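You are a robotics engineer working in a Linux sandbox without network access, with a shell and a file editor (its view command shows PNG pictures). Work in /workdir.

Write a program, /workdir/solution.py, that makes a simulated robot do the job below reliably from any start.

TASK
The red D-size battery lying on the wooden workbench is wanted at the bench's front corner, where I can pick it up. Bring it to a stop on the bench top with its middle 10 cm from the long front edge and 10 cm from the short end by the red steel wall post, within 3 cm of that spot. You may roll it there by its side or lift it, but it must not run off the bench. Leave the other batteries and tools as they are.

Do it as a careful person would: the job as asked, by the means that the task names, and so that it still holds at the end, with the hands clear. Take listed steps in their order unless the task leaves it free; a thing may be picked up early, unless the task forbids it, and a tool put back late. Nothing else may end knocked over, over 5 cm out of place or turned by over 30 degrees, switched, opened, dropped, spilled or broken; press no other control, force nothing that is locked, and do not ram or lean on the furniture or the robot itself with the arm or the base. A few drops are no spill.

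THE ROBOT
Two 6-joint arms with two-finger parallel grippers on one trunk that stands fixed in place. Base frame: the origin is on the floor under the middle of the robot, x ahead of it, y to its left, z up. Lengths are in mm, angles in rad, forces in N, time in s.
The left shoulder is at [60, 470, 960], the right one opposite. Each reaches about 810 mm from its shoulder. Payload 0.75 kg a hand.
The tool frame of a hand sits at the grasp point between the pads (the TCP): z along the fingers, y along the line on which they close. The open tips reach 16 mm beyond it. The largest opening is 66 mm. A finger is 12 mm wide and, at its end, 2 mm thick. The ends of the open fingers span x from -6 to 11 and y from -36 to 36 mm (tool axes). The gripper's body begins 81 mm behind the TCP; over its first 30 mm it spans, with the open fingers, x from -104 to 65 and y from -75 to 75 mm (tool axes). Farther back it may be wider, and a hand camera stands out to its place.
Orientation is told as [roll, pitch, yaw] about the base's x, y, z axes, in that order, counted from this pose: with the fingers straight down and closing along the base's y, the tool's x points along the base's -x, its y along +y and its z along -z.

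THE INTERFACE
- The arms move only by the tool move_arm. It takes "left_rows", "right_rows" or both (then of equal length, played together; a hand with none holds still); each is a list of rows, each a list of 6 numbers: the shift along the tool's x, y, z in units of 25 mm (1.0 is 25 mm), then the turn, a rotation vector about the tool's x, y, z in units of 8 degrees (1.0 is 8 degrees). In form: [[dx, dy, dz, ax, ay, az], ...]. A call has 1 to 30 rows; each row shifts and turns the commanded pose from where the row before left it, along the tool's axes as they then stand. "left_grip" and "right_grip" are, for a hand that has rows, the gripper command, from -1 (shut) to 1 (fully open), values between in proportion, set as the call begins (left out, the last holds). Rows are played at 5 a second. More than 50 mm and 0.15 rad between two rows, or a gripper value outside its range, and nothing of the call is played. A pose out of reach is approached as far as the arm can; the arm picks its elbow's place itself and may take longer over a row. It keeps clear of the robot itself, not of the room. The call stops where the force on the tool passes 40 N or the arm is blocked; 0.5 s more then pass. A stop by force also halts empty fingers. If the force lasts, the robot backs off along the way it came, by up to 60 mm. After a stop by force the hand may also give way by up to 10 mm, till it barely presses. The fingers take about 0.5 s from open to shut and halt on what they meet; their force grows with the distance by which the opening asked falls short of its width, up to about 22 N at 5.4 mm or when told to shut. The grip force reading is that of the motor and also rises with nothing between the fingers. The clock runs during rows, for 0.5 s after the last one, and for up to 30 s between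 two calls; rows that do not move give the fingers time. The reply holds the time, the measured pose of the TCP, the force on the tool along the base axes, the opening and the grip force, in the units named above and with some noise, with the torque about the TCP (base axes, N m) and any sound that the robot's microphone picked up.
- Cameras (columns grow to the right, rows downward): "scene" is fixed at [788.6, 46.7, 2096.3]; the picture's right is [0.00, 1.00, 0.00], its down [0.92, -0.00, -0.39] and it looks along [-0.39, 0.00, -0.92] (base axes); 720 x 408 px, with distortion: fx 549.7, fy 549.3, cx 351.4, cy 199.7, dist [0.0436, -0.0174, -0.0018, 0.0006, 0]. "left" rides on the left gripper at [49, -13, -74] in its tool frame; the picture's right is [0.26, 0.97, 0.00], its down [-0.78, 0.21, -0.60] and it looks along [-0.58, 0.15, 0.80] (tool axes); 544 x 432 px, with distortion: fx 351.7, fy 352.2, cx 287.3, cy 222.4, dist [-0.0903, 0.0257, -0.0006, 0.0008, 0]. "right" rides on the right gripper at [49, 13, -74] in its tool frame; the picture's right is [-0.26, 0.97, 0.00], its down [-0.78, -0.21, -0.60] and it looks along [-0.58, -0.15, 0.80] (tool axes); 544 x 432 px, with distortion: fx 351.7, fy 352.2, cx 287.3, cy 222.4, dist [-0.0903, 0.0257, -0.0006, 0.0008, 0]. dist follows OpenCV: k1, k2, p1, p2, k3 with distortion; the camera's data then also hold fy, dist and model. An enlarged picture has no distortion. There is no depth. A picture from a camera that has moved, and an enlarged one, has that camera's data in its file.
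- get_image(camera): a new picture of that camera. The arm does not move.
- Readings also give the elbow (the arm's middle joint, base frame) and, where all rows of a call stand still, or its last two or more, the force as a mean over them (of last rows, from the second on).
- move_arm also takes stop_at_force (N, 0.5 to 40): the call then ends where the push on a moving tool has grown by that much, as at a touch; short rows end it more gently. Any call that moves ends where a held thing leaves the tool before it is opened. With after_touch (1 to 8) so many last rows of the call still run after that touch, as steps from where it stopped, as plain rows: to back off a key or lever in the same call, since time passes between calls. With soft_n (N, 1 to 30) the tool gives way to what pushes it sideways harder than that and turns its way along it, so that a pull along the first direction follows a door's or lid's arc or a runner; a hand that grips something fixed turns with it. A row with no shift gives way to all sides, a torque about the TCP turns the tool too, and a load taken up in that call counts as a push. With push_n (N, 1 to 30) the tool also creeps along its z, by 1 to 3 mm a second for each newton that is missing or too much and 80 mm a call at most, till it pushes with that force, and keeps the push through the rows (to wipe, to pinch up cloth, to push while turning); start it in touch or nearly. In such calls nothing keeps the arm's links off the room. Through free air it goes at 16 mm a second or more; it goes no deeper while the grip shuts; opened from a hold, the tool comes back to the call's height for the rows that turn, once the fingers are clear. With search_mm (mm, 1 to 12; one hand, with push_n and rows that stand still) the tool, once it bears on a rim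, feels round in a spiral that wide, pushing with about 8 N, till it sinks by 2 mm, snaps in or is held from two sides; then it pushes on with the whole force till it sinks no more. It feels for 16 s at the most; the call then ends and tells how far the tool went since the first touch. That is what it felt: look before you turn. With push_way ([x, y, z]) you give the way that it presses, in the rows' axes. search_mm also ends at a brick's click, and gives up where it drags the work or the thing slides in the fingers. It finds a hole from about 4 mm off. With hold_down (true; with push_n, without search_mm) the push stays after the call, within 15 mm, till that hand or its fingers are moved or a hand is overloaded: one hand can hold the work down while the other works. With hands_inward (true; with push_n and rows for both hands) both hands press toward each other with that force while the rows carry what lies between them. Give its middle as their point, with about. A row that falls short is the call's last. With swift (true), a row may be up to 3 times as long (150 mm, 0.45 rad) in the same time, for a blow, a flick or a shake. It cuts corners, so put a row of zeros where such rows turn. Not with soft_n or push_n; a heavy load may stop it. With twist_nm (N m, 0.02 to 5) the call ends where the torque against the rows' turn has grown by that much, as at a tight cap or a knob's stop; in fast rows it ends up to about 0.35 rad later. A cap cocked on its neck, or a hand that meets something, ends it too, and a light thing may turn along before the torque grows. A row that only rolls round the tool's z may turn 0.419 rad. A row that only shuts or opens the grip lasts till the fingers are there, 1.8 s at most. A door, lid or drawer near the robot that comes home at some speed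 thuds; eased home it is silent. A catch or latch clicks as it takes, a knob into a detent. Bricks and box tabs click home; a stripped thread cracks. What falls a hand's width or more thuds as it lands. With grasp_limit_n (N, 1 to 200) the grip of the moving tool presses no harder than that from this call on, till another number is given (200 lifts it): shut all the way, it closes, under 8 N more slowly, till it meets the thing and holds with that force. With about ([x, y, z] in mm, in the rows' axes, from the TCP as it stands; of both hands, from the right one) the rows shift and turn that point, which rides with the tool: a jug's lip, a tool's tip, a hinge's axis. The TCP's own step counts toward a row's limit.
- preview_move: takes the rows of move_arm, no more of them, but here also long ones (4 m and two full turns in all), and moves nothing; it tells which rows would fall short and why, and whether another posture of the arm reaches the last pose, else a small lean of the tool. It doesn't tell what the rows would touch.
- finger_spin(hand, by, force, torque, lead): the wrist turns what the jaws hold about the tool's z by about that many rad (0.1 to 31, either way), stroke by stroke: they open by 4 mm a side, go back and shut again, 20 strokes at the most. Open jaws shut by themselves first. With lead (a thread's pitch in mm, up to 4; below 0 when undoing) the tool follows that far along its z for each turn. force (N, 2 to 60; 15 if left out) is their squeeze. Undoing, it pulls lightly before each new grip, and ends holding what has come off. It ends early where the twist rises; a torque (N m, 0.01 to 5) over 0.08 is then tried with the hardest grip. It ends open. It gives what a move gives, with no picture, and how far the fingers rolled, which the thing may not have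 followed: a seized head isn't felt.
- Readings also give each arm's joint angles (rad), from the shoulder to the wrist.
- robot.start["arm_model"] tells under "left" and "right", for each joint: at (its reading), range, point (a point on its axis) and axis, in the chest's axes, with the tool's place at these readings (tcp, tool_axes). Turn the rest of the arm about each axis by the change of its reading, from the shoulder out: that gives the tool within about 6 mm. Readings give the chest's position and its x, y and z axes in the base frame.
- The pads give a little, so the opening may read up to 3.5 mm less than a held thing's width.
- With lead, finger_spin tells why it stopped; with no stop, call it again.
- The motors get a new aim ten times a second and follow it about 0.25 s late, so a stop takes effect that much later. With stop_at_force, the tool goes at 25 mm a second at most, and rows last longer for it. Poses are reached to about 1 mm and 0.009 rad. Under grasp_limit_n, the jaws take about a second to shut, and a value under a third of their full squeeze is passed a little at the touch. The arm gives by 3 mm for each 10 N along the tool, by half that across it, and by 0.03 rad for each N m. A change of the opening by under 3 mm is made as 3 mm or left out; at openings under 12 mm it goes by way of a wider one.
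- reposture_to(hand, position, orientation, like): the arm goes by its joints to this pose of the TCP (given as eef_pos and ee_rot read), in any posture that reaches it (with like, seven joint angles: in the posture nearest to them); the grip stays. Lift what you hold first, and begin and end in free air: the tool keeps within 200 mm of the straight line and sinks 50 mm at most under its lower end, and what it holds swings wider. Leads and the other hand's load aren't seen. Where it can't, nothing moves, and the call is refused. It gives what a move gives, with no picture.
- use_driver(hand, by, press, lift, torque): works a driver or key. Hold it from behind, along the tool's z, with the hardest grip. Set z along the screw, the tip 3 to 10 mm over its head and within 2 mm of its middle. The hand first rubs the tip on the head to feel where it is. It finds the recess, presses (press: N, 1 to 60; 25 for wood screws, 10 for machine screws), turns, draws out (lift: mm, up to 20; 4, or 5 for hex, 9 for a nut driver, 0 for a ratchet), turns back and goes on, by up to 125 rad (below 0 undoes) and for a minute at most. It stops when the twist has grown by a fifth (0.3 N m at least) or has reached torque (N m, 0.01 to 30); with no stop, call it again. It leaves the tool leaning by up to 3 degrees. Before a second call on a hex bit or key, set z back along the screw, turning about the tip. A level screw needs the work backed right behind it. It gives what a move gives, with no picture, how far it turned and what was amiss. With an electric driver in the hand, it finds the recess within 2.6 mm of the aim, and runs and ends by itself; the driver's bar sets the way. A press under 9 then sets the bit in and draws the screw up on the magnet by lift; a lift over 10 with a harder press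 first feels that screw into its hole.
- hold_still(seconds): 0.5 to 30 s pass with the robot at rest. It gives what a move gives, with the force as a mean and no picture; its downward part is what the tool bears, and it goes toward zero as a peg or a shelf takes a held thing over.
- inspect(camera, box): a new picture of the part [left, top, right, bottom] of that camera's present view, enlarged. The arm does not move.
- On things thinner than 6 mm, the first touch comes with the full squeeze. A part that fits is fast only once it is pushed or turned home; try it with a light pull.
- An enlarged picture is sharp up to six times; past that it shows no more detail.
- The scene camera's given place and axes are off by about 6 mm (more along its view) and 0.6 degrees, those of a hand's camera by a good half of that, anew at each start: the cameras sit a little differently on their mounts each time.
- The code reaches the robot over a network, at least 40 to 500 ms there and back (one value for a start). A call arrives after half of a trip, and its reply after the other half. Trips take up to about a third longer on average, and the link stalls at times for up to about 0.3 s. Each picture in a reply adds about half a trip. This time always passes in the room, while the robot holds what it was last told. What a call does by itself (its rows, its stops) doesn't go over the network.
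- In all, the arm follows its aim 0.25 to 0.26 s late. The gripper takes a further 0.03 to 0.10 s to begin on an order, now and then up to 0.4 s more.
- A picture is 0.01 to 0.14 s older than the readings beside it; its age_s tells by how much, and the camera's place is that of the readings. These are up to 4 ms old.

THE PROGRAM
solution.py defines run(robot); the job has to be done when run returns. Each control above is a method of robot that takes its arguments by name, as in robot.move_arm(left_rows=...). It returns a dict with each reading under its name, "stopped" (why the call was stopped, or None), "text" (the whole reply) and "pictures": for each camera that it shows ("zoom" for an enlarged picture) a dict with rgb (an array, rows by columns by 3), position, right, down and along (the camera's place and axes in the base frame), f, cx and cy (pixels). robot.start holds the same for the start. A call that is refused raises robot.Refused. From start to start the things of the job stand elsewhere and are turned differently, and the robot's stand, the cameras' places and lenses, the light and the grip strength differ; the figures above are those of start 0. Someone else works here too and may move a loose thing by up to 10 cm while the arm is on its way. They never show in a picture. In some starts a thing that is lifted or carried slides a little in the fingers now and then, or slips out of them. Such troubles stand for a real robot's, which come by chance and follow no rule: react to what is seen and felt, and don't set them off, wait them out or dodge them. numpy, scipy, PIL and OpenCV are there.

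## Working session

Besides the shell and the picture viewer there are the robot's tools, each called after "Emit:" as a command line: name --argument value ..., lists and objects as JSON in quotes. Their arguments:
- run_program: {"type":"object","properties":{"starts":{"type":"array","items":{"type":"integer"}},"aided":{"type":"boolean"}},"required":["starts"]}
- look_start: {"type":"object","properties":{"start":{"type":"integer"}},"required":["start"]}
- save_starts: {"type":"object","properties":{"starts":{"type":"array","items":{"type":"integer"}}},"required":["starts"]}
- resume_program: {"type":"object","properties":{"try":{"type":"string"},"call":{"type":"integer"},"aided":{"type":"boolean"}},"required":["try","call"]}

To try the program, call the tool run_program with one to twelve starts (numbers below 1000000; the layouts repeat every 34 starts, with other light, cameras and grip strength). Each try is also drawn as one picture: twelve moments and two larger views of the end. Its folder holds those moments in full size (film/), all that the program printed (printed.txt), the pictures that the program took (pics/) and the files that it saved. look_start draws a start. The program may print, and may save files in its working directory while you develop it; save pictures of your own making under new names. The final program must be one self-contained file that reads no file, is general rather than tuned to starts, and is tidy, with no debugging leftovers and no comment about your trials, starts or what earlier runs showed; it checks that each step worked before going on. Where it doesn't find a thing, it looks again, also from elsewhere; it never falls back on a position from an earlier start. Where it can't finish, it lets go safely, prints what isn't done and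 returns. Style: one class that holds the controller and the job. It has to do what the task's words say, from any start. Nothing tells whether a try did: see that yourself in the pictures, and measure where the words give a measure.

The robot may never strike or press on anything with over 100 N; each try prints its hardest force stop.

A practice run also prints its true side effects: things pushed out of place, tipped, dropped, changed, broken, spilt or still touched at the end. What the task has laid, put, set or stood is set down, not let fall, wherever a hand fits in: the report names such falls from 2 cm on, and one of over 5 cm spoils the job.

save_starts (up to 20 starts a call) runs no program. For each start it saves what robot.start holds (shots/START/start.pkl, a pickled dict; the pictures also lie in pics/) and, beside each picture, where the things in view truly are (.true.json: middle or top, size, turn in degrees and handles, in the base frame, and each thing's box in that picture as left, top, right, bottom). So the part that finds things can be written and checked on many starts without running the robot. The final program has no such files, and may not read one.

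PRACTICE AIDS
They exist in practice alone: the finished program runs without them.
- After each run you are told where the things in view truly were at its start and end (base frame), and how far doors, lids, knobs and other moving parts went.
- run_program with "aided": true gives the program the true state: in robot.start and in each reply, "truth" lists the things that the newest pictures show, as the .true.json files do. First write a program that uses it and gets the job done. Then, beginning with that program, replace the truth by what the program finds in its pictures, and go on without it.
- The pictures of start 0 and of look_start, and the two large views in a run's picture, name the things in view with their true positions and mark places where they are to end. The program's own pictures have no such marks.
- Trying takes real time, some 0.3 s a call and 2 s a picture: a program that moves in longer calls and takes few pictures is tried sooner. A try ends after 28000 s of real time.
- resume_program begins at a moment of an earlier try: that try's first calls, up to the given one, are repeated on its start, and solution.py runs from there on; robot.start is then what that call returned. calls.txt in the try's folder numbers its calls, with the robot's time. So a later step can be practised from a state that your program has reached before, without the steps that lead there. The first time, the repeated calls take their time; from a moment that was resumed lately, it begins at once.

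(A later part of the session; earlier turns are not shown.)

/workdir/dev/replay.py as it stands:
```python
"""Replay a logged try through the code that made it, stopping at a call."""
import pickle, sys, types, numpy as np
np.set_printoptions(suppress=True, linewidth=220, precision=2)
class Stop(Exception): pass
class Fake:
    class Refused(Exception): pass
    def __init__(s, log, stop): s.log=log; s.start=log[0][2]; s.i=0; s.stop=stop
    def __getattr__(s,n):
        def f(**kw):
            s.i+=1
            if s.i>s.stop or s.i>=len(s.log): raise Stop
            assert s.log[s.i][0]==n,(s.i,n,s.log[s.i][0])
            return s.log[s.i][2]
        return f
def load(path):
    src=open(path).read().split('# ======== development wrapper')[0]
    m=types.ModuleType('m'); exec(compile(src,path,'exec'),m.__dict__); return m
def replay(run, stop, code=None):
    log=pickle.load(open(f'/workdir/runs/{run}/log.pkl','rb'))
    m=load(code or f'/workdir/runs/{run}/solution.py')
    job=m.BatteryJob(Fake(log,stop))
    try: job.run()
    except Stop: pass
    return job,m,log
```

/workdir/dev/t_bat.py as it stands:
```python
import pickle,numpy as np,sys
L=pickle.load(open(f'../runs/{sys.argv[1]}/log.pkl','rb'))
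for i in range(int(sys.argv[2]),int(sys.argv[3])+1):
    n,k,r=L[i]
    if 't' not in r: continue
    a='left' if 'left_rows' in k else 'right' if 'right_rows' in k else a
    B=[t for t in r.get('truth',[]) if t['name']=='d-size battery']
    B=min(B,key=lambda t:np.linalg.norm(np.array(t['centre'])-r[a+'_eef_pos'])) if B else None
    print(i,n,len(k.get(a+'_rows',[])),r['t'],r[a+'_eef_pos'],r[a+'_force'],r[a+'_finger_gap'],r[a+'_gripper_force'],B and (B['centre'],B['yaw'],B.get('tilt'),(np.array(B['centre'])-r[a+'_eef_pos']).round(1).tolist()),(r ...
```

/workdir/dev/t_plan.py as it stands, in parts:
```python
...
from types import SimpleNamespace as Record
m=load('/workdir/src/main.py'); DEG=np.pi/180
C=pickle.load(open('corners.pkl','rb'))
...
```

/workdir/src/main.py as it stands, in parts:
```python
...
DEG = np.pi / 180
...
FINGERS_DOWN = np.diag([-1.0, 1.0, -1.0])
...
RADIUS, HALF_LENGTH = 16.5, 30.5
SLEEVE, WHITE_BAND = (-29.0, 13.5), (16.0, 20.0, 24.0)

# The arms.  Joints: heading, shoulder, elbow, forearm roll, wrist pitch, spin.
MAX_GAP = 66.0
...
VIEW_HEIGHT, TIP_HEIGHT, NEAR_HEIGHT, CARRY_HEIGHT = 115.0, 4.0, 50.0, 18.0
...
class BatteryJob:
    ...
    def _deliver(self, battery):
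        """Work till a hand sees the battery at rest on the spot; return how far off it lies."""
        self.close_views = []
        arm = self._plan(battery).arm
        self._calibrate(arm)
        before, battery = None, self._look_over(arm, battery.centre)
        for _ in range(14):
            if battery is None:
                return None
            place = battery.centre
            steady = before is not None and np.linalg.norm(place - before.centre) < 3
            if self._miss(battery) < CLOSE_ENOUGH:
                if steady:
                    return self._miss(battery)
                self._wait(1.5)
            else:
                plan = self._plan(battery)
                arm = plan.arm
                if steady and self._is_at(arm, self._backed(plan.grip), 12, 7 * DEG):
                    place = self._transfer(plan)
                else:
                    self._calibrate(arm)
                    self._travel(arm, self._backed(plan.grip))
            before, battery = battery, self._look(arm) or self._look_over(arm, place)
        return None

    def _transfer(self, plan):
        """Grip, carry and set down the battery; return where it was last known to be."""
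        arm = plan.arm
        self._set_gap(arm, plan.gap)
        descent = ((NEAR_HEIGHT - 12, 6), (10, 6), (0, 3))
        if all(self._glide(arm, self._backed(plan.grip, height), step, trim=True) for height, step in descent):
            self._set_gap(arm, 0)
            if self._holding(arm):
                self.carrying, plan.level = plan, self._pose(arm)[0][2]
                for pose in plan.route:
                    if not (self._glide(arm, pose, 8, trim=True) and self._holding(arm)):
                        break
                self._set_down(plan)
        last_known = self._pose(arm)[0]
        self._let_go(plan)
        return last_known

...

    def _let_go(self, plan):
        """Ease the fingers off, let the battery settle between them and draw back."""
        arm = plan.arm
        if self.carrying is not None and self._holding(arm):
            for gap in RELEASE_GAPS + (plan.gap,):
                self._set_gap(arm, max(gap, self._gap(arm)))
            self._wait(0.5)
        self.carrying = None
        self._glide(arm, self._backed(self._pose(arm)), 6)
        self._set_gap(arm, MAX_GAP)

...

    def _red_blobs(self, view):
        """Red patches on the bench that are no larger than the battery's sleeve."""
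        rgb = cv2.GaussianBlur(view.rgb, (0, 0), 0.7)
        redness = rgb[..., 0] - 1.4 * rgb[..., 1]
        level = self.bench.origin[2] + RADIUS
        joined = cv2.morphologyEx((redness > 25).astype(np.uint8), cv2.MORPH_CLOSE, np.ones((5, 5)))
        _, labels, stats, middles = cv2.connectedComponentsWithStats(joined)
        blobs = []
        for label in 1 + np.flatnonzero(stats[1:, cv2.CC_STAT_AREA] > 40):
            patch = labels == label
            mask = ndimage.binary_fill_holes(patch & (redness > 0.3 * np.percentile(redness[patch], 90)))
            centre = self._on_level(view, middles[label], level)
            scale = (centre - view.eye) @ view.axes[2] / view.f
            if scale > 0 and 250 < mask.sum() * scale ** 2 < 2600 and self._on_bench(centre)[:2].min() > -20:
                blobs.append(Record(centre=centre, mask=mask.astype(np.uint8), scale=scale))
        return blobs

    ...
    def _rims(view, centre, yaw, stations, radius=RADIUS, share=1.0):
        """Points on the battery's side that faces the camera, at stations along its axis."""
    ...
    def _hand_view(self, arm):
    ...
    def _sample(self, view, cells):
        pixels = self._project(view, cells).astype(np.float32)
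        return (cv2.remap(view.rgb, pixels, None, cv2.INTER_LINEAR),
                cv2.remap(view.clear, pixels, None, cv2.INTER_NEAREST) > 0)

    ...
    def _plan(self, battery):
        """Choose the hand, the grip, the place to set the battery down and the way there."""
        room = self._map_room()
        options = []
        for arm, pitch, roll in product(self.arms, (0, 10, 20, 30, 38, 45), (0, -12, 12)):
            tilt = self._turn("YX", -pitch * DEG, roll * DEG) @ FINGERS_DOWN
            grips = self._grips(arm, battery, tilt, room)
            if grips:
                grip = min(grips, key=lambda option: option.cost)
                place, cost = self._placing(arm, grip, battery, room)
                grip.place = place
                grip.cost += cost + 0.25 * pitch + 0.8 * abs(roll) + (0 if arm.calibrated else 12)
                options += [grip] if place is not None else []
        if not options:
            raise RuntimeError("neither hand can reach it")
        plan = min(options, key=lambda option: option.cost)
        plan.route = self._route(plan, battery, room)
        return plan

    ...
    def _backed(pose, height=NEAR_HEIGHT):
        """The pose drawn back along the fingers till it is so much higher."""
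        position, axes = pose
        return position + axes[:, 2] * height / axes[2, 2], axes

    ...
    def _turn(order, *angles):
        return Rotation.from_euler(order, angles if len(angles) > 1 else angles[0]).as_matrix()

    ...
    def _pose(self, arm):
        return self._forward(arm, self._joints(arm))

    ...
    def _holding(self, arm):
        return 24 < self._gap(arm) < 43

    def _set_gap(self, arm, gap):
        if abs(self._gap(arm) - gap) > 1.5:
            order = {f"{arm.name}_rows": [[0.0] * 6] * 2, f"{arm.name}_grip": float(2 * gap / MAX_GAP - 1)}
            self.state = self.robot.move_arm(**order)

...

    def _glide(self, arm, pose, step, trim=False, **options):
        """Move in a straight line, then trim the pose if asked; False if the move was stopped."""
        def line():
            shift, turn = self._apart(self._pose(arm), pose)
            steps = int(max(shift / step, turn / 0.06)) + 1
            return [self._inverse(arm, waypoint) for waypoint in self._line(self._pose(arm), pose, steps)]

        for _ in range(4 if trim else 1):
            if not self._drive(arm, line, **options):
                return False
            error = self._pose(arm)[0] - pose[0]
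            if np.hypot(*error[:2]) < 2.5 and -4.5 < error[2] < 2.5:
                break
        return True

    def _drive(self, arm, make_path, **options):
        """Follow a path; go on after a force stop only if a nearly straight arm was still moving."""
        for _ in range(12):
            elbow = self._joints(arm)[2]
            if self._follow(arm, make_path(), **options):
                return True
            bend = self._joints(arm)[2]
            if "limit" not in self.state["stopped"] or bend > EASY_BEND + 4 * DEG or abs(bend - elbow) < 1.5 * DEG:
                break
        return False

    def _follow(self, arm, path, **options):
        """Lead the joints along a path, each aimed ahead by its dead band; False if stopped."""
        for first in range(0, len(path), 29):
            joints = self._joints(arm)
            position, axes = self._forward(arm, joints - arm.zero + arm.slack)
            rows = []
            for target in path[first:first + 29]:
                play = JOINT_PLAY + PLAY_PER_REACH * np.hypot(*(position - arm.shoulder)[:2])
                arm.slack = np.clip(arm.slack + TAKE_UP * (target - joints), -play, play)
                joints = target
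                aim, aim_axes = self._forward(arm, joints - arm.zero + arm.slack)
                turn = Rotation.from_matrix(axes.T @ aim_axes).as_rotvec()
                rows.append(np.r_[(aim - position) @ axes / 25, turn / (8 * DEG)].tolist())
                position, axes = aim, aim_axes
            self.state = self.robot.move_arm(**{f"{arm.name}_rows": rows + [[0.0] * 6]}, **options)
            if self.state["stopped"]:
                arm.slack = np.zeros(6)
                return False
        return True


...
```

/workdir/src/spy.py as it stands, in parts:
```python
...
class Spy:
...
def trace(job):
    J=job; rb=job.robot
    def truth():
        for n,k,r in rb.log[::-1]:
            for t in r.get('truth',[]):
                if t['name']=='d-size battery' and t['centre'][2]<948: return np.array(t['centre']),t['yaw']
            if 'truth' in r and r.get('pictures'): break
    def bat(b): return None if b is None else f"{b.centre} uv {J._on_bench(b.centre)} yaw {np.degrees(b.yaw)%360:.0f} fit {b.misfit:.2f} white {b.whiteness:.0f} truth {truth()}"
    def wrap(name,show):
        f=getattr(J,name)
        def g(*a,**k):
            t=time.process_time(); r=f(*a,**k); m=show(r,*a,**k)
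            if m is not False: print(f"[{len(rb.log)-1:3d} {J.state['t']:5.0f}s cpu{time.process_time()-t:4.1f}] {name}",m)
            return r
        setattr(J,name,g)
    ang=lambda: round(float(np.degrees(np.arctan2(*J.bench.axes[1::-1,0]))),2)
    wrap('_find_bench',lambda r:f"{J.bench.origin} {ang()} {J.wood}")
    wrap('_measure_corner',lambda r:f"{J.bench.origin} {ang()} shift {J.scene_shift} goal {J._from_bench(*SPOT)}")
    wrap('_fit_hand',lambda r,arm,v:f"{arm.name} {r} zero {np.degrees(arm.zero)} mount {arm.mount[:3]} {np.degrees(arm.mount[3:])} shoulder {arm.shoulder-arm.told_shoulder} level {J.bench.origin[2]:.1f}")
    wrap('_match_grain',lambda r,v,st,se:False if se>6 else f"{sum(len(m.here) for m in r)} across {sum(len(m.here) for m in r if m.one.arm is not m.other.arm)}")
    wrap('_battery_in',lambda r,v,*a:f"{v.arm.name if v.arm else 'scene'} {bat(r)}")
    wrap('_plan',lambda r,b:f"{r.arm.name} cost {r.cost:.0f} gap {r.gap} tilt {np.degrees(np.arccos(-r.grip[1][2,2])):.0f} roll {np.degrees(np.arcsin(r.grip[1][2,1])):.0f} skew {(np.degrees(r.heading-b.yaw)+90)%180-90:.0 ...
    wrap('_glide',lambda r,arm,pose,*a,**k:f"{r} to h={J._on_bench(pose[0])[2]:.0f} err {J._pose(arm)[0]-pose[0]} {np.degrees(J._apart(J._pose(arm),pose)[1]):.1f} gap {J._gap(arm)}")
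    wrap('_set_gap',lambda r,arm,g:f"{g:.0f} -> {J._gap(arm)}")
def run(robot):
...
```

```bash
cd /workdir/dev && python t_bat.py 013_start16 62 78; echo; python t_bat.py 013_start29 36 42; echo; python t_bat.py 013_start29 48 57;  echo; grep -n "!!" ../runs/013_start26/trace.txt | cut -c1-60
```

```text
62 move_arm 6 197.4 [448.9, 30.6, 948.0] [-13.2, 13.3, 0.1] 66.0 0.0 ([453.0, 35.0, 947.0], -77.0, 87, [4.1, 4.4, -1.0])  
63 move_arm 2 199.3 [449.5, 29.7, 948.2] [-11.6, 9.9, 0.4] 32.1 32.8 ([455.0, 34.0, 946.0], -77.0, 87, [5.5, 4.3, -2.2])  
64 move_arm 4 200.9 [445.8, 30.6, 963.0] [-1.5, 1.1, -11.8] 32.1 32.6 ([450.0, 36.0, 961.0], -77.0, 86, [4.2, 5.4, -2.0])  
65 move_arm 15 204.8 [446.6, -82.4, 968.5] [-17.5, 22.6, -4.7] 32.1 32.6 ([453.0, -75.0, 963.0], -69.0, 87, [6.4, 7.4, -5.5])  
66 move_arm 10 207.6 [398.6, -130.7, 971.8] [-13.5, 24.7, -6.2] 32.1 32.7 ([407.0, -121.0, 964.0], -62.0, 87, [8.4, 9.7, -7.8])  
67 move_arm 5 209.4 [399.5, -132.0, 964.6] [-1.8, 5.5, 1.0] 32.1 32.8 ([408.0, -122.0, 956.0], -62.0, 87, [8.5, 10.0, -8.6])  
68 move_arm 8 211.0 [398.0, -131.9, 960.2] [-9.9, 17.7, -5.3] 32.1 32.9 ([407.0, -122.0, 952.0], -62.0, 87, [9.0, 9.9, -8.2]) stopped in row 4 (left hand): the force on the tool changed by as much 
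69 move_arm 6 212.4 [397.8, -131.4, 961.1] [-13.4, 24.7, -5.0] 32.1 32.7 ([406.0, -122.0, 953.0], -62.0, 87, [8.2, 9.4, -8.1]) stopped in row 3 (left hand): the force on the tool changed by as much 
70 move_arm 2 214.1 [397.0, -132.5, 963.6] [-7.8, 13.6, -1.9] 33.9 0.1 ([404.0, -123.0, 946.0], -61.0, 99, [7.0, 9.5, -17.6])  
71 move_arm 2 215.3 [397.4, -132.6, 968.2] [-13.7, 26.4, -4.8] 38.1 0.1 ([403.0, -124.0, 946.0], -61.0, 105, [5.6, 8.6, -22.2])  
72 move_arm 2 216.5 [397.1, -132.8, 968.3] [-5.2, 9.5, -0.9] 41.1 0.2 ([403.0, -124.0, 946.0], -61.0, 105, [5.9, 8.8, -22.3])  
73 move_arm 2 217.8 [397.7, -133.4, 969.1] [-6.8, 12.4, -1.7] 45.0 0.1 ([403.0, -124.0, 946.0], -61.0, 105, [5.3, 9.4, -23.1])  
74 move_arm 2 219.0 [397.6, -133.0, 968.7] [-2.4, 4.3, 2.7] 48.0 0.0 ([403.0, -124.0, 946.0], -61.0, 105, [5.4, 9.0, -22.7])  
75 move_arm 2 220.3 [397.3, -133.2, 968.7] [-2.4, 4.7, 2.2] 51.9 0.0 ([403.0, -124.0, 946.0], -61.0, 105, [5.7, 9.2, -22.7])  
76 move_arm 2 221.8 [397.7, -133.0, 968.4] [-11.1, 22.5, -3.6] 66.0 0.0 ([403.0, -124.0, 946.0], -61.0, 105, [5.3, 9.0, -22.4])  
77 hold_still 0 223.1 [397.7, -133.0, 968.4] [-10.8, 21.8, -3.4] 66.0 0.1 ([403.0, -124.0, 946.0], -61.0, 105, [5.3, 9.0, -22.4])  
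78 move_arm 13 226.5 [376.3, -88.9, 1009.7] [11.8, -23.5, 3.4] 66.0 0.1 ([403.0, -124.0, 946.0], -61.0, 105, [26.7, -35.1, -63.7])  

36 move_arm 6 98.4 [518.4, -4.8, 951.9] [-15.5, -19.8, -1.8] 54.0 0.1 ([512.0, 8.0, 946.0], 176.0, 0, [-6.4, 12.8, -5.9])  
37 move_arm 2 100.1 [518.7, -4.6, 951.7] [-8.7, -10.0, 1.0] 31.2 30.1 ([513.0, 7.0, 947.0], -175.0, 6, [-5.7, 11.6, -4.7])  
38 move_arm 4 101.5 [517.9, -4.9, 966.0] [-0.6, -2.4, -10.4] 31.2 30.3 ([513.0, 7.0, 962.0], -175.0, 7, [-4.9, 11.9, -4.0])  
39 move_arm 2 102.5 [518.3, -2.3, 971.5] [19.9, 26.2, 0.8] 31.2 29.8 ([513.0, 9.0, 967.0], -174.0, 7, [-5.3, 11.3, -4.5])  
40 move_arm 15 104.7 [517.0, -43.7, 978.8] [-2.3, -3.0, -0.8] 0.0 21.5 ([515.0, -7.0, 947.0], -175.0, 4, [-2.0, 36.7, -31.8]) stopped in row 6 (right hand): the held thing left the tool; the comma 
41 move_arm 14 108.1 [463.8, -56.3, 1024.9] [8.9, 11.6, -1.6] 0.0 21.6 ([515.0, -7.0, 947.0], -175.0, 4, [51.2, 49.3, -77.9])  
42 move_arm 2 109.7 [463.5, -56.4, 1025.4] [13.9, 19.0, 3.2] 65.7 0.0 ([515.0, -7.0, 947.0], -175.0, 4, [51.5, 49.4, -78.4])  

48 move_arm 6 120.8 [521.0, -17.8, 948.1] [-12.2, -15.4, -0.5] 65.7 0.0 ([515.0, -7.0, 947.0], -175.0, 4, [-6.0, 10.8, -1.1])  
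49 move_arm 2 122.0 [521.7, -17.2, 948.8] [-9.8, -14.1, -0.1] 31.9 30.1 ([515.0, -7.0, 946.0], -175.0, 4, [-6.7, 10.2, -2.8])  
50 move_arm 4 123.4 [520.3, -17.4, 966.9] [-4.6, -7.0, -9.0] 31.9 29.7 ([514.0, -8.0, 965.0], -176.0, 4, [-6.3, 9.4, -1.9])  
51 move_arm 12 126.4 [482.1, -90.6, 964.0] [13.3, 18.5, -1.8] 31.7 29.9 ([475.0, -79.0, 960.0], -175.0, 8, [-7.1, 11.6, -4.0])  
52 move_arm 12 129.4 [445.7, -168.8, 969.3] [11.4, 14.9, -1.7] 31.7 29.4 ([439.0, -157.0, 965.0], -175.0, 7, [-6.7, 11.8, -4.3])  
53 move_arm 5 131.0 [446.4, -170.5, 958.9] [1.8, 2.8, 5.0] 31.7 29.7 ([439.0, -159.0, 955.0], -176.0, 7, [-7.4, 11.5, -3.9])  
54 move_arm 7 133.0 [446.6, -169.4, 950.9] [2.0, 1.2, 6.9] 31.7 30.5 ([439.0, -157.0, 946.0], -175.0, 7, [-7.6, 12.4, -4.9])  
55 move_arm 3 134.2 [447.4, -168.8, 950.3] [2.1, 4.0, 10.8] 31.5 29.8 ([440.0, -157.0, 946.0], -175.0, 8, [-7.4, 11.8, -4.3])  
56 move_arm 2 135.7 [445.5, -169.2, 945.1] [1.2, -0.7, 5.3] 33.6 0.1 ([439.0, -158.0, 946.0], -174.0, 5, [-6.5, 11.2, 0.9])  
57 move_arm 2 136.7 [445.4, -169.2, 944.8] [0.2, -0.7, 4.6] 37.6 0.2 ([440.0, -160.0, 946.0], -174.0, 14, [-5.4, 9.2, 1.2])  

22:   !! 66 stopped in row 7 (left hand): the force on the t
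24:   !! 67 stopped in row 1 (left hand): the force on the t
```

```bash
cd /workdir && python - <<'P'
p='src/main.py'; s=open(p).read()
def rep(a,b,n=1):
    global s
    assert s.count(a)==n,(a,s.count(a)); s=s.replace(a,b)
a=s.index('    def _transfer(self'); b=s.index('    def _let_go(self')
s=s[:a]+'''    def _transfer(self, plan, battery):
        """Grip, carry and set down the battery; return where it was last known to be."""
        arm = plan.arm
        self._set_gap(arm, plan.gap)
        if (self._glide(arm, self._backed(plan.grip, NEAR_HEIGHT - 12), 6, trim=True)
                and self._still_there(arm, battery)
                and self._glide(arm, self._backed(plan.grip, 10), 6, trim=True)
                and self._glide(arm, plan.grip, 3, trim=True)):
            self._set_gap(arm, 0)
            if self._holding(arm):
                self.carrying, plan.level = plan, self._pose(arm)[0][2]
                for pose in plan.route:
                    if not (self._glide(arm, pose, 8, trim=True) and self._holding(arm)):
                        break
                self._set_down(plan)
        last_known = battery.centre if self.carrying is None else self._pose(arm)[0]
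        self._let_go(plan)
        return last_known

    def _set_down(self, plan):
        """Lower the held battery in short steps, to the height of the pick-up or till it stays."""
        arm, stalls = plan.arm, 0
        (x, y, height), axes = self._pose(arm)
        for _ in range(12):
            if not self._holding(arm) or height < plan.level + 0.5 + 2.5 * stalls or stalls == 2:
                return
            self._glide(arm, (np.array([x, y, min(height - 4, plan.level + 7)]), axes), 2)
            before, height = height, self._pose(arm)[0][2]
            stalls = stalls + 1 if height > before - 1 else 0

'''+s[b:]
rep("place = self._transfer(plan)","place = self._transfer(plan, battery)")
rep('''    def _red_blobs(self, view):
''','''    def _still_there(self, arm, battery):
        """True if the hand's camera sees the red sleeve where it was."""
        view = self._hand_view(arm)
        rgb, seen = self._sample(view, self._rims(view, battery.centre, battery.yaw, (-23, -8, 7), share=0.7)[None])
        return (self._redness(rgb[seen]) > RED).sum() >= 0.45 * seen.sum()

    @staticmethod
    def _redness(rgb):
        return rgb[..., 0] - 1.4 * rgb[..., 1]

    def _red_blobs(self, view):
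''')
rep('''        rgb = cv2.GaussianBlur(view.rgb, (0, 0), 0.7)
        redness = rgb[..., 0] - 1.4 * rgb[..., 1]
''','''        redness = self._redness(cv2.GaussianBlur(view.rgb, (0, 0), 0.7))
''')
rep("(redness > 25)","(redness > RED)")
rep('''SLEEVE, WHITE_BAND = (-29.0, 13.5), (16.0, 20.0, 24.0)
''','''SLEEVE, WHITE_BAND = (-29.0, 13.5), (16.0, 20.0, 24.0)
RED = 25.0                      # the least redness of the sleeve
''')
rep('tilt = self._turn("YX", -pitch * DEG, roll * DEG) @ FINGERS_DOWN','tilt = self._turn("XY", roll * DEG, -pitch * DEG) @ FINGERS_DOWN')
rep('''    def _glide(self, arm, pose, step, trim=False, **options):''','''    def _glide(self, arm, pose, step, trim=False):''')
rep("self._drive(arm, line, **options)","self._drive(arm, line)")
rep("def _drive(self, arm, make_path, **options):","def _drive(self, arm, make_path):")
rep("self._follow(arm, make_path(), **options)","self._follow(arm, make_path())")
rep("def _follow(self, arm, path, **options):","def _follow(self, arm, path):")
rep('rows + [[0.0] * 6]}, **options)','rows + [[0.0] * 6]})')
open(p,'w').write(s)
s=open('src/spy.py').read()
s=s.replace("    wrap('_set_gap'","    wrap('_still_there',lambda r,*a:r)\n    wrap('_set_gap'")
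open('src/spy.py','w').write(s)
P
cd dev; time OMP_NUM_THREADS=1 python t_plan.py 9 28
```

```text
 0.1 uv [130. 310.] d [652, 754] | l c70 t38 r0 sk0 g44 el 44,59 clr 2 lift 18
 0.8 uv [146. 307.] d [668, 751] | l c170 t45 r0 sk18 g54 el 29,60 clr -6 lift 18
 3.1 uv [ 63. 364.] d [584, 765] | l c80 t30 r0 sk18 g66 el 23,46 clr 10 lift 18
 3.6 uv [ 79. 375.] d [603, 774] | l c80 t30 r0 sk18 g54 el 25,44 clr 9 lift 18
11.1 uv [159. 236.] d [723, 672] | l c60 t45 r0 sk0 g44 el 25,46 clr 9 lift 18
15.1 uv [ 60. 295.] d [666, 679] | l c72 t45 r0 sk0 g66 el 38,20 clr 41 lift 18
15.2 uv [ 65. 253.] d [672, 636] | l c62 t45 r0 sk0 g66 el 50,20 clr 56 lift 18
15.5 uv [146. 232.] d [755, 622] FAIL
21.0 uv [ 73. 340.] d [637, 720] | r c63 t45 r0 sk-18 g54 el 29,106 clr 9 lift 18
21.5 uv [ 58. 389.] d [628, 770] | l c83 t45 r0 sk-18 g66 el 21,44 clr 23 lift 18
22.4 uv [147. 211.] d [720, 606] | l c48 t45 r0 sk0 g66 el 29,46 clr 22 lift 18
25.6 uv [217. 219.] d [724, 648] | l c61 t45 r0 sk0 g66 el 19,72 clr 19 lift 18
29.3 uv [ 82. 273.] d [700, 669] | l c76 t45 r0 sk0 g54 el 39,22 clr 9 lift 18
33.4 uv [ 74. 370.] d [594, 780] | l c93 t38 r0 sk18 g66 el 27,52 clr 5 lift 18
33.5 uv [ 81. 372.] d [602, 782] | l c118 t16 r12 sk0 g44 el 20,43 clr 25 lift 18 | r c3 t10 r0 sk0 g66 el 44,60 clr 68 lift 18
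n 306 bad 1 transfers [  1 304   1] elbow<30,35,40 [np.int64(16), np.int64(23), np.int64(58)]
real	2m27.861s
user	4m34.404s
sys	0m0.726s
```

```bash
cd /workdir && wc -l src/main.py && sed -n 1,330p src/main.py
```

```text
871 src/main.py
"""Bring the red D-size battery to the front corner of the workbench.

The scene camera gives the rough places of the bench corner and the battery.  A hand then looks
at the bench from several sides, which calibrates its wrist and its camera on the wood grain and
fixes the corner.  The battery is gripped by its sides, carried low, set down by touch and looked
at again.  Lengths are in mm and angles in rad; a pose is a pair (position, axes as columns).
"""
from itertools import combinations, product
from types import SimpleNamespace as Record

import cv2
import numpy as np
from scipy import ndimage
from scipy.optimize import least_squares
from scipy.spatial.transform import Rotation

DEG = np.pi / 180
UP = np.array([0.0, 0.0, 1.0])
FINGERS_DOWN = np.diag([-1.0, 1.0, -1.0])

# The job, in the bench's frame: from the corner along the front edge, then along the short end.
SPOT = np.array([100.0, 100.0])
CLOSE_ENOUGH, CLOSE_FROM_AFAR = 15.0, 22.0      # as a hand's camera and the scene camera see it
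POST_ZONE = (-55.0, 505.0)      # beside the short end, the post takes the room behind this point
USUAL_BENCH_HEIGHT = 920.0      # only where the search for the bench top begins
CLUTTER_HEIGHT = 42.0           # taken for whatever else lies near the battery

# The battery, along its axis from its middle toward the white plus end.
RADIUS, HALF_LENGTH = 16.5, 30.5
SLEEVE, WHITE_BAND = (-29.0, 13.5), (16.0, 20.0, 24.0)
RED = 25.0                      # the least redness of the sleeve

# The arms.  Joints: heading, shoulder, elbow, forearm roll, wrist pitch, spin.
MAX_GAP = 66.0
LEAST_BEND, EASY_BEND = 17 * DEG, 44 * DEG      # a straighter elbow reads its friction as a load
JOINT_LOW = np.array([-3.0, -1.5, 0.0, -1.5, 0.25, -2.4])
JOINT_HIGH = np.array([3.0, 1.38, 2.8, 1.5, 2.12, 2.4])
JOINT_PLAY = np.array([0.0016, 0.004, 0.0058, 0.0, 0.003, 0.0])    # half the friction dead band
PLAY_PER_REACH = np.array([0.0, 2.7e-5, 0.0, 0.0, 0.0, 0.0])        # it grows with the load
TAKE_UP = 10.0                  # how fast a reversing joint is led across its dead band
TUCK_RADIUS, TUCK_HEIGHT = 200.0, 170.0

# Heights: of a look and of the finger tips over the bench, the others over the grip.
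VIEW_HEIGHT, TIP_HEIGHT, NEAR_HEIGHT, CARRY_HEIGHT = 115.0, 4.0, 50.0, 18.0

# The fingers open by these steps, so that the battery gathers no speed as it settles.
RELEASE_GAPS = (34.0, 37.5, 41.0, 44.5, 48.0, 52.0)

# Calibration views: spin, tilt and roll in degrees, then the shift in the bench's frame.
TOUR = ((-120, 0, 0, (0, 0, 0)), (-60, 0, 15, (0, 0, 0)), (-30, 20, -12, (0, 0, -15)),
        (0, 0, 0, (45, -25, 0)), (0, -8, 0, (-20, -20, 25)), (0, 0, 0, (-25, 55, 0)),
        (30, 20, 12, (0, 0, -15)), (60, 0, -15, (0, 0, 0)), (120, 0, 0, (0, 0, 0)))


class BatteryJob:
    """Finds the corner and the battery, moves the battery and checks the result."""

    def __init__(self, robot):
        self.robot = robot
        self.state = robot.start
        self.arms = [self._describe_arm(name) for name in ("left", "right")]
        self.bench = None               # origin (the corner of the top) and axes
        self.scene = None               # the last scene view with the arms drawn back
        self.scene_shift = np.zeros(3)  # from where the scene camera sees things to where they are
        self.wood = {}                  # the tint of the bench for each camera
        self.wood_views = []            # the views on which the hands were calibrated
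        self.close_views = []           # the hands' views of the battery's surroundings
        self.carrying = None            # the plan under which a hand holds the battery

    # ---------------------------------------------------------------- the job

    def run(self):
        try:
            self._do_job()
        except (RuntimeError, self.robot.Refused) as trouble:
            print(f"Not done: the battery is not known to lie on the corner spot ({trouble}).")
            self._stand_down()

    def _do_job(self):
        battery = self._find_bench()
        self._measure_corner()
        if battery is not None:
            battery.centre = battery.centre + self.scene_shift
        miss = None
        for _ in range(5):
            seen_there_before, miss = miss is not None, self._deliver(battery or self._search_by_hand())
            battery = self._survey()
            if miss is not None and (seen_there_before or battery and self._miss(battery) < CLOSE_FROM_AFAR):
                print(f"Done: the battery rests {miss:.0f} mm from the spot; the hands are clear.")
                return
        raise RuntimeError("repeated attempts did not bring it there")

    def _deliver(self, battery):
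        """Work till a hand sees the battery at rest on the spot; return how far off it lies."""
        self.close_views = []
        arm = self._plan(battery).arm
        self._calibrate(arm)
        before, battery = None, self._look_over(arm, battery.centre)
        for _ in range(14):
            if battery is None:
                return None
            place = battery.centre
            steady = before is not None and np.linalg.norm(place - before.centre) < 3
            if self._miss(battery) < CLOSE_ENOUGH:
                if steady:
                    return self._miss(battery)
                self._wait(1.5)
            else:
                plan = self._plan(battery)
                arm = plan.arm
                if steady and self._is_at(arm, self._backed(plan.grip), 12, 7 * DEG):
                    place = self._transfer(plan, battery)
                else:
                    self._calibrate(arm)
                    self._travel(arm, self._backed(plan.grip))
            before, battery = battery, self._look(arm) or self._look_over(arm, place)
        return None

    def _transfer(self, plan, battery):
        """Grip, carry and set down the battery; return where it was last known to be."""
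        arm = plan.arm
        self._set_gap(arm, plan.gap)
        if (self._glide(arm, self._backed(plan.grip, NEAR_HEIGHT - 12), 6, trim=True)
                and self._still_there(arm, battery)
                and self._glide(arm, self._backed(plan.grip, 10), 6, trim=True)
                and self._glide(arm, plan.grip, 3, trim=True)):
            self._set_gap(arm, 0)
            if self._holding(arm):
                self.carrying, plan.level = plan, self._pose(arm)[0][2]
                for pose in plan.route:
                    if not (self._glide(arm, pose, 8, trim=True) and self._holding(arm)):
                        break
                self._set_down(plan)
        last_known = battery.centre if self.carrying is None else self._pose(arm)[0]
        self._let_go(plan)
        return last_known

    def _set_down(self, plan):
        """Lower the held battery in short steps, to the height of the pick-up or till it stays."""
        arm, stalls = plan.arm, 0
        (x, y, height), axes = self._pose(arm)
        for _ in range(12):
            if not self._holding(arm) or height < plan.level + 0.5 + 2.5 * stalls or stalls == 2:
                return
            self._glide(arm, (np.array([x, y, min(height - 4, plan.level + 7)]), axes), 2)
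            before, height = height, self._pose(arm)[0][2]
            stalls = stalls + 1 if height > before - 1 else 0

    def _let_go(self, plan):
        """Ease the fingers off, let the battery settle between them and draw back."""
        arm = plan.arm
        if self.carrying is not None and self._holding(arm):
            for gap in RELEASE_GAPS + (plan.gap,):
                self._set_gap(arm, max(gap, self._gap(arm)))
            self._wait(0.5)
        self.carrying = None
        self._glide(arm, self._backed(self._pose(arm)), 6)
        self._set_gap(arm, MAX_GAP)

    def _stand_down(self):
        try:
            if self.carrying is not None:
                self._set_down(self.carrying)
                self._let_go(self.carrying)
            for arm in self.arms:
                self._tuck(arm)
        except (RuntimeError, self.robot.Refused) as trouble:
            print(f"The arms could not be drawn back ({trouble}).")

    def _miss(self, battery):
        return np.linalg.norm(self._on_bench(battery.centre)[:2] - SPOT)

    def _on_bench(self, points):
        return (points - self.bench.origin) @ self.bench.axes

    def _from_bench(self, along, back, height=0.0):
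        return self.bench.origin + np.stack(np.broadcast_arrays(along, back, height), -1) @ self.bench.axes.T

    # ---------------------------------------------------------------- finding the bench

    def _find_bench(self):
        """Place the corner roughly by the scene camera; return the battery if that shows too."""
        for arm in self.arms:
            self._tuck(arm)
        for _ in range(3):
            view = self._view(self.robot.get_image(camera="scene")["pictures"]["scene"])
            self.bench = self._rough_corner(view)
            if self.bench is not None:
                break
        else:
            raise RuntimeError("no corner of the bench is in sight")
        self._learn_wood("scene", [view])
        battery = self._battery_in_scene(view, height_doubt=25.0)
        if battery is not None:
            ray = self.bench.origin - view.eye
            self.bench.origin = view.eye + ray * (battery.centre[2] - RADIUS - view.eye[2]) / ray[2]
        return battery

    def _rough_corner(self, view):
        """The corner of the wooden top that points at the robot."""
        step, middle = 5.0, np.array([450.0, 0.0, USUAL_BENCH_HEIGHT])
        ticks = np.arange(-700, 701, step)
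        tint, seen = self._tint(view, middle + np.stack(np.meshgrid(ticks, ticks, 0, indexing="ij"), -1)[:, :, 0])
        warmth = np.clip((tint[..., 0] + 0.1) * 500, 0, 255).astype(np.uint8)
        limit = cv2.threshold(warmth[seen], 0, 255, cv2.THRESH_OTSU)[0]
        votes = np.where(warmth > limit, 1, -1) * seen
        return self._fit_corner(votes, Record(origin=middle, axes=np.eye(3)), step, np.arange(0, 360, 1.5), 400, 20, 90)

    def _measure_corner(self):
        """Fix the corner by the camera of the nearer hand, which looks out over both edges."""
        rough = self.bench.origin
        arm = min(self.arms, key=lambda a: np.linalg.norm(a.shoulder - self._from_bench(*SPOT)))
        self._calibrate(arm)
        views = list(self.wood_views)
        ticks = np.arange(-280.0, 281.0)
        for place in (SPOT * 0.6, SPOT * 1.3, None):
            cells = self._from_bench(ticks[:, None], ticks[None, :])
            votes = np.clip(sum(self._wood_votes(view, cells) for view in views), -1, 1)
            bench = self._fit_corner(votes, self.bench, 1.0, np.arange(-4, 4.1, 0.25), 240, 8, 50)
            if bench is not None and np.linalg.norm(bench.origin - self.bench.origin) < 80:
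                self.bench, self.scene_shift = bench, bench.origin - rough
                self.scene.eye = self.scene.eye + self.scene_shift
                return
            if place is not None:
                views += self._tour(arm, self._from_bench(*place), TOUR[::2])
        raise RuntimeError("the edges of the bench could not be measured")

    def _fit_corner(self, votes, frame, step, angles, length, width, least):
        """Match two strips of wood, with none outside them, to a map of votes centred on the frame."""
        half, long, wide = len(votes) // 2, int(length / step), int(width / step)
        ticks = (np.arange(len(votes)) - half - 0.5) * step
        best, best_score = None, 0
        for angle in angles:
            turn = cv2.getRotationMatrix2D((half, half), -angle, 1.0)
            turned = cv2.warpAffine(votes.astype(np.float32), turn, votes.shape)
            edges = []
            for size, across in (((wide, long), 1), ((long, wide), 0)):
                strip = cv2.boxFilter(turned, -1, size, anchor=(0, 0), normalize=False, borderType=cv2.BORDER_CONSTANT)
                edges.append(np.minimum(strip, -np.roll(strip, wide, across)) * step / wide)
            axes = frame.axes @ self._turn("Z", angle * DEG)
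            along, back, _ = frame.origin @ axes
            facing = np.outer(along + ticks > -50, back + ticks > -50)
            score = (edges[0] + edges[1]) * (np.minimum(*edges) > least) * facing
            row, column = np.unravel_index(score.argmax(), score.shape)
            if score[row, column] > best_score:
                best_score = score[row, column]
                best = Record(origin=frame.origin + axes @ [ticks[row], ticks[column], 0], axes=axes)
        return best

    # ---------------------------------------------------------------- calibrating a hand

    def _calibrate(self, arm):
        """Find the arm's zeros and its camera's mount that make all views of the wood agree."""
        if arm.calibrated:
            return
        views = []
        for place in (SPOT, SPOT + [30, 40]):
            views += self._tour(arm, self._from_bench(*place), TOUR)
            arm.calibrated = self._fit_hand(arm, views)
            if arm.calibrated:
                self.wood_views += views
                return
        raise RuntimeError(f"the {arm.name} camera's views of the bench do not agree")

    def _tour(self, arm, place, stations):
        views = []
        for spin, tilt, roll, shift in stations:
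            aim = place + self.bench.axes @ shift
            self._travel(arm, self._view_pose(arm, aim, VIEW_HEIGHT + shift[2], spin, tilt, roll), trim=False)
            views.append(self._hand_view(arm))
        return views

    def _fit_hand(self, arm, views):
        """The first hand also finds the height of the bench, the second its own place by the first."""
        heading, base, level = (0.03, [25, 25, 4], 0) if self.wood_views else (0, [0, 0, 0], 30)
        doubt = np.r_[heading, 0.003, 0.005, [0.035] * 3, [4.0] * 3, [0.006] * 3, base, level]
        first_origin = self.bench.origin
        self._learn_wood(arm.name, views)

        def mismatch(guess, matches):
            values = guess * doubt
            arm.zero, arm.mount = values[:6], values[6:12]
            arm.shoulder = arm.told_shoulder + values[12:15]
            self.bench.origin = first_origin + values[15] * UP
            for view in views:
                self._place_camera(view)
            top = self.bench.origin[2]
            return np.concatenate([self._on_level(match.one, match.here, top)
                                   - self._on_level(match.other, match.there, top) for match in matches])[:, :2]

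        def residuals(guess, matches, noise):
            gaps = mismatch(guess, matches) / noise
            size = np.linalg.norm(gaps, axis=1, keepdims=True) + 1e-9
            return np.r_[(gaps * np.sqrt(np.log1p(size ** 2)) / size).ravel(), guess]

        guess = np.zeros(len(doubt))
        for step, search, noises in ((1.3, 42, (15, 3)), (0.8, 18, (1.5,)), (0.8, 6, (0.6,))):
            matches = self._match_grain(views, step, search)
            if len(matches) < 4:
                return False
            for noise in noises:
                guess = least_squares(residuals, guess, args=(matches, noise), ftol=1e-5).x
        agree = np.linalg.norm(mismatch(guess, matches), axis=1) < 1.0
        across = np.concatenate([[match.other.arm is not arm] * len(match.here) for match in matches])
        return agree[~across].sum() >= 30 and agree.mean() > 0.5 and (not self.wood_views or agree[across].sum() >= 15)

    def _match_grain(self, views, step, search, half=20):
        """Pixels at which one of these views and any other view show the same patch of wood."""
        ticks = np.arange(-search * step, 330.0, step)
        cells = self._from_bench(ticks[:, None], ticks[None, :])
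        grains = [(view, *self._grain(view, cells)) for view in views + self.wood_views]
        starts = range(search, len(ticks) - 2 * half - search, half)
        size, matches = 2 * half + 1, []
        for (one, grain, wood), (other, other_grain, other_wood) in combinations(grains, 2):
            if one.arm is not views[0].arm:
                break
            here, there = [], []
            for row, column in product(starts, starts):
                patch = np.s_[row:row + size, column:column + size]
                if not (other_wood[row + half, column + half] and wood[patch].all()):
                    continue
                window = other_grain[row - search:row + size + search, column - search:column + size + search]
                shift = self._peak(cv2.matchTemplate(window, grain[patch], cv2.TM_CCOEFF_NORMED))
                if shift is not None:
                    here.append(cells[row + half, column + half])
                    there.append(here[-1] + self.bench.axes[:, :2] @ (shift - search) * step)
            if here:
                matches.append(Record(one=one, other=other, here=self._project(one, np.array(here)),
                                      there=self._project(other, np.array(there))))
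        return matches
```

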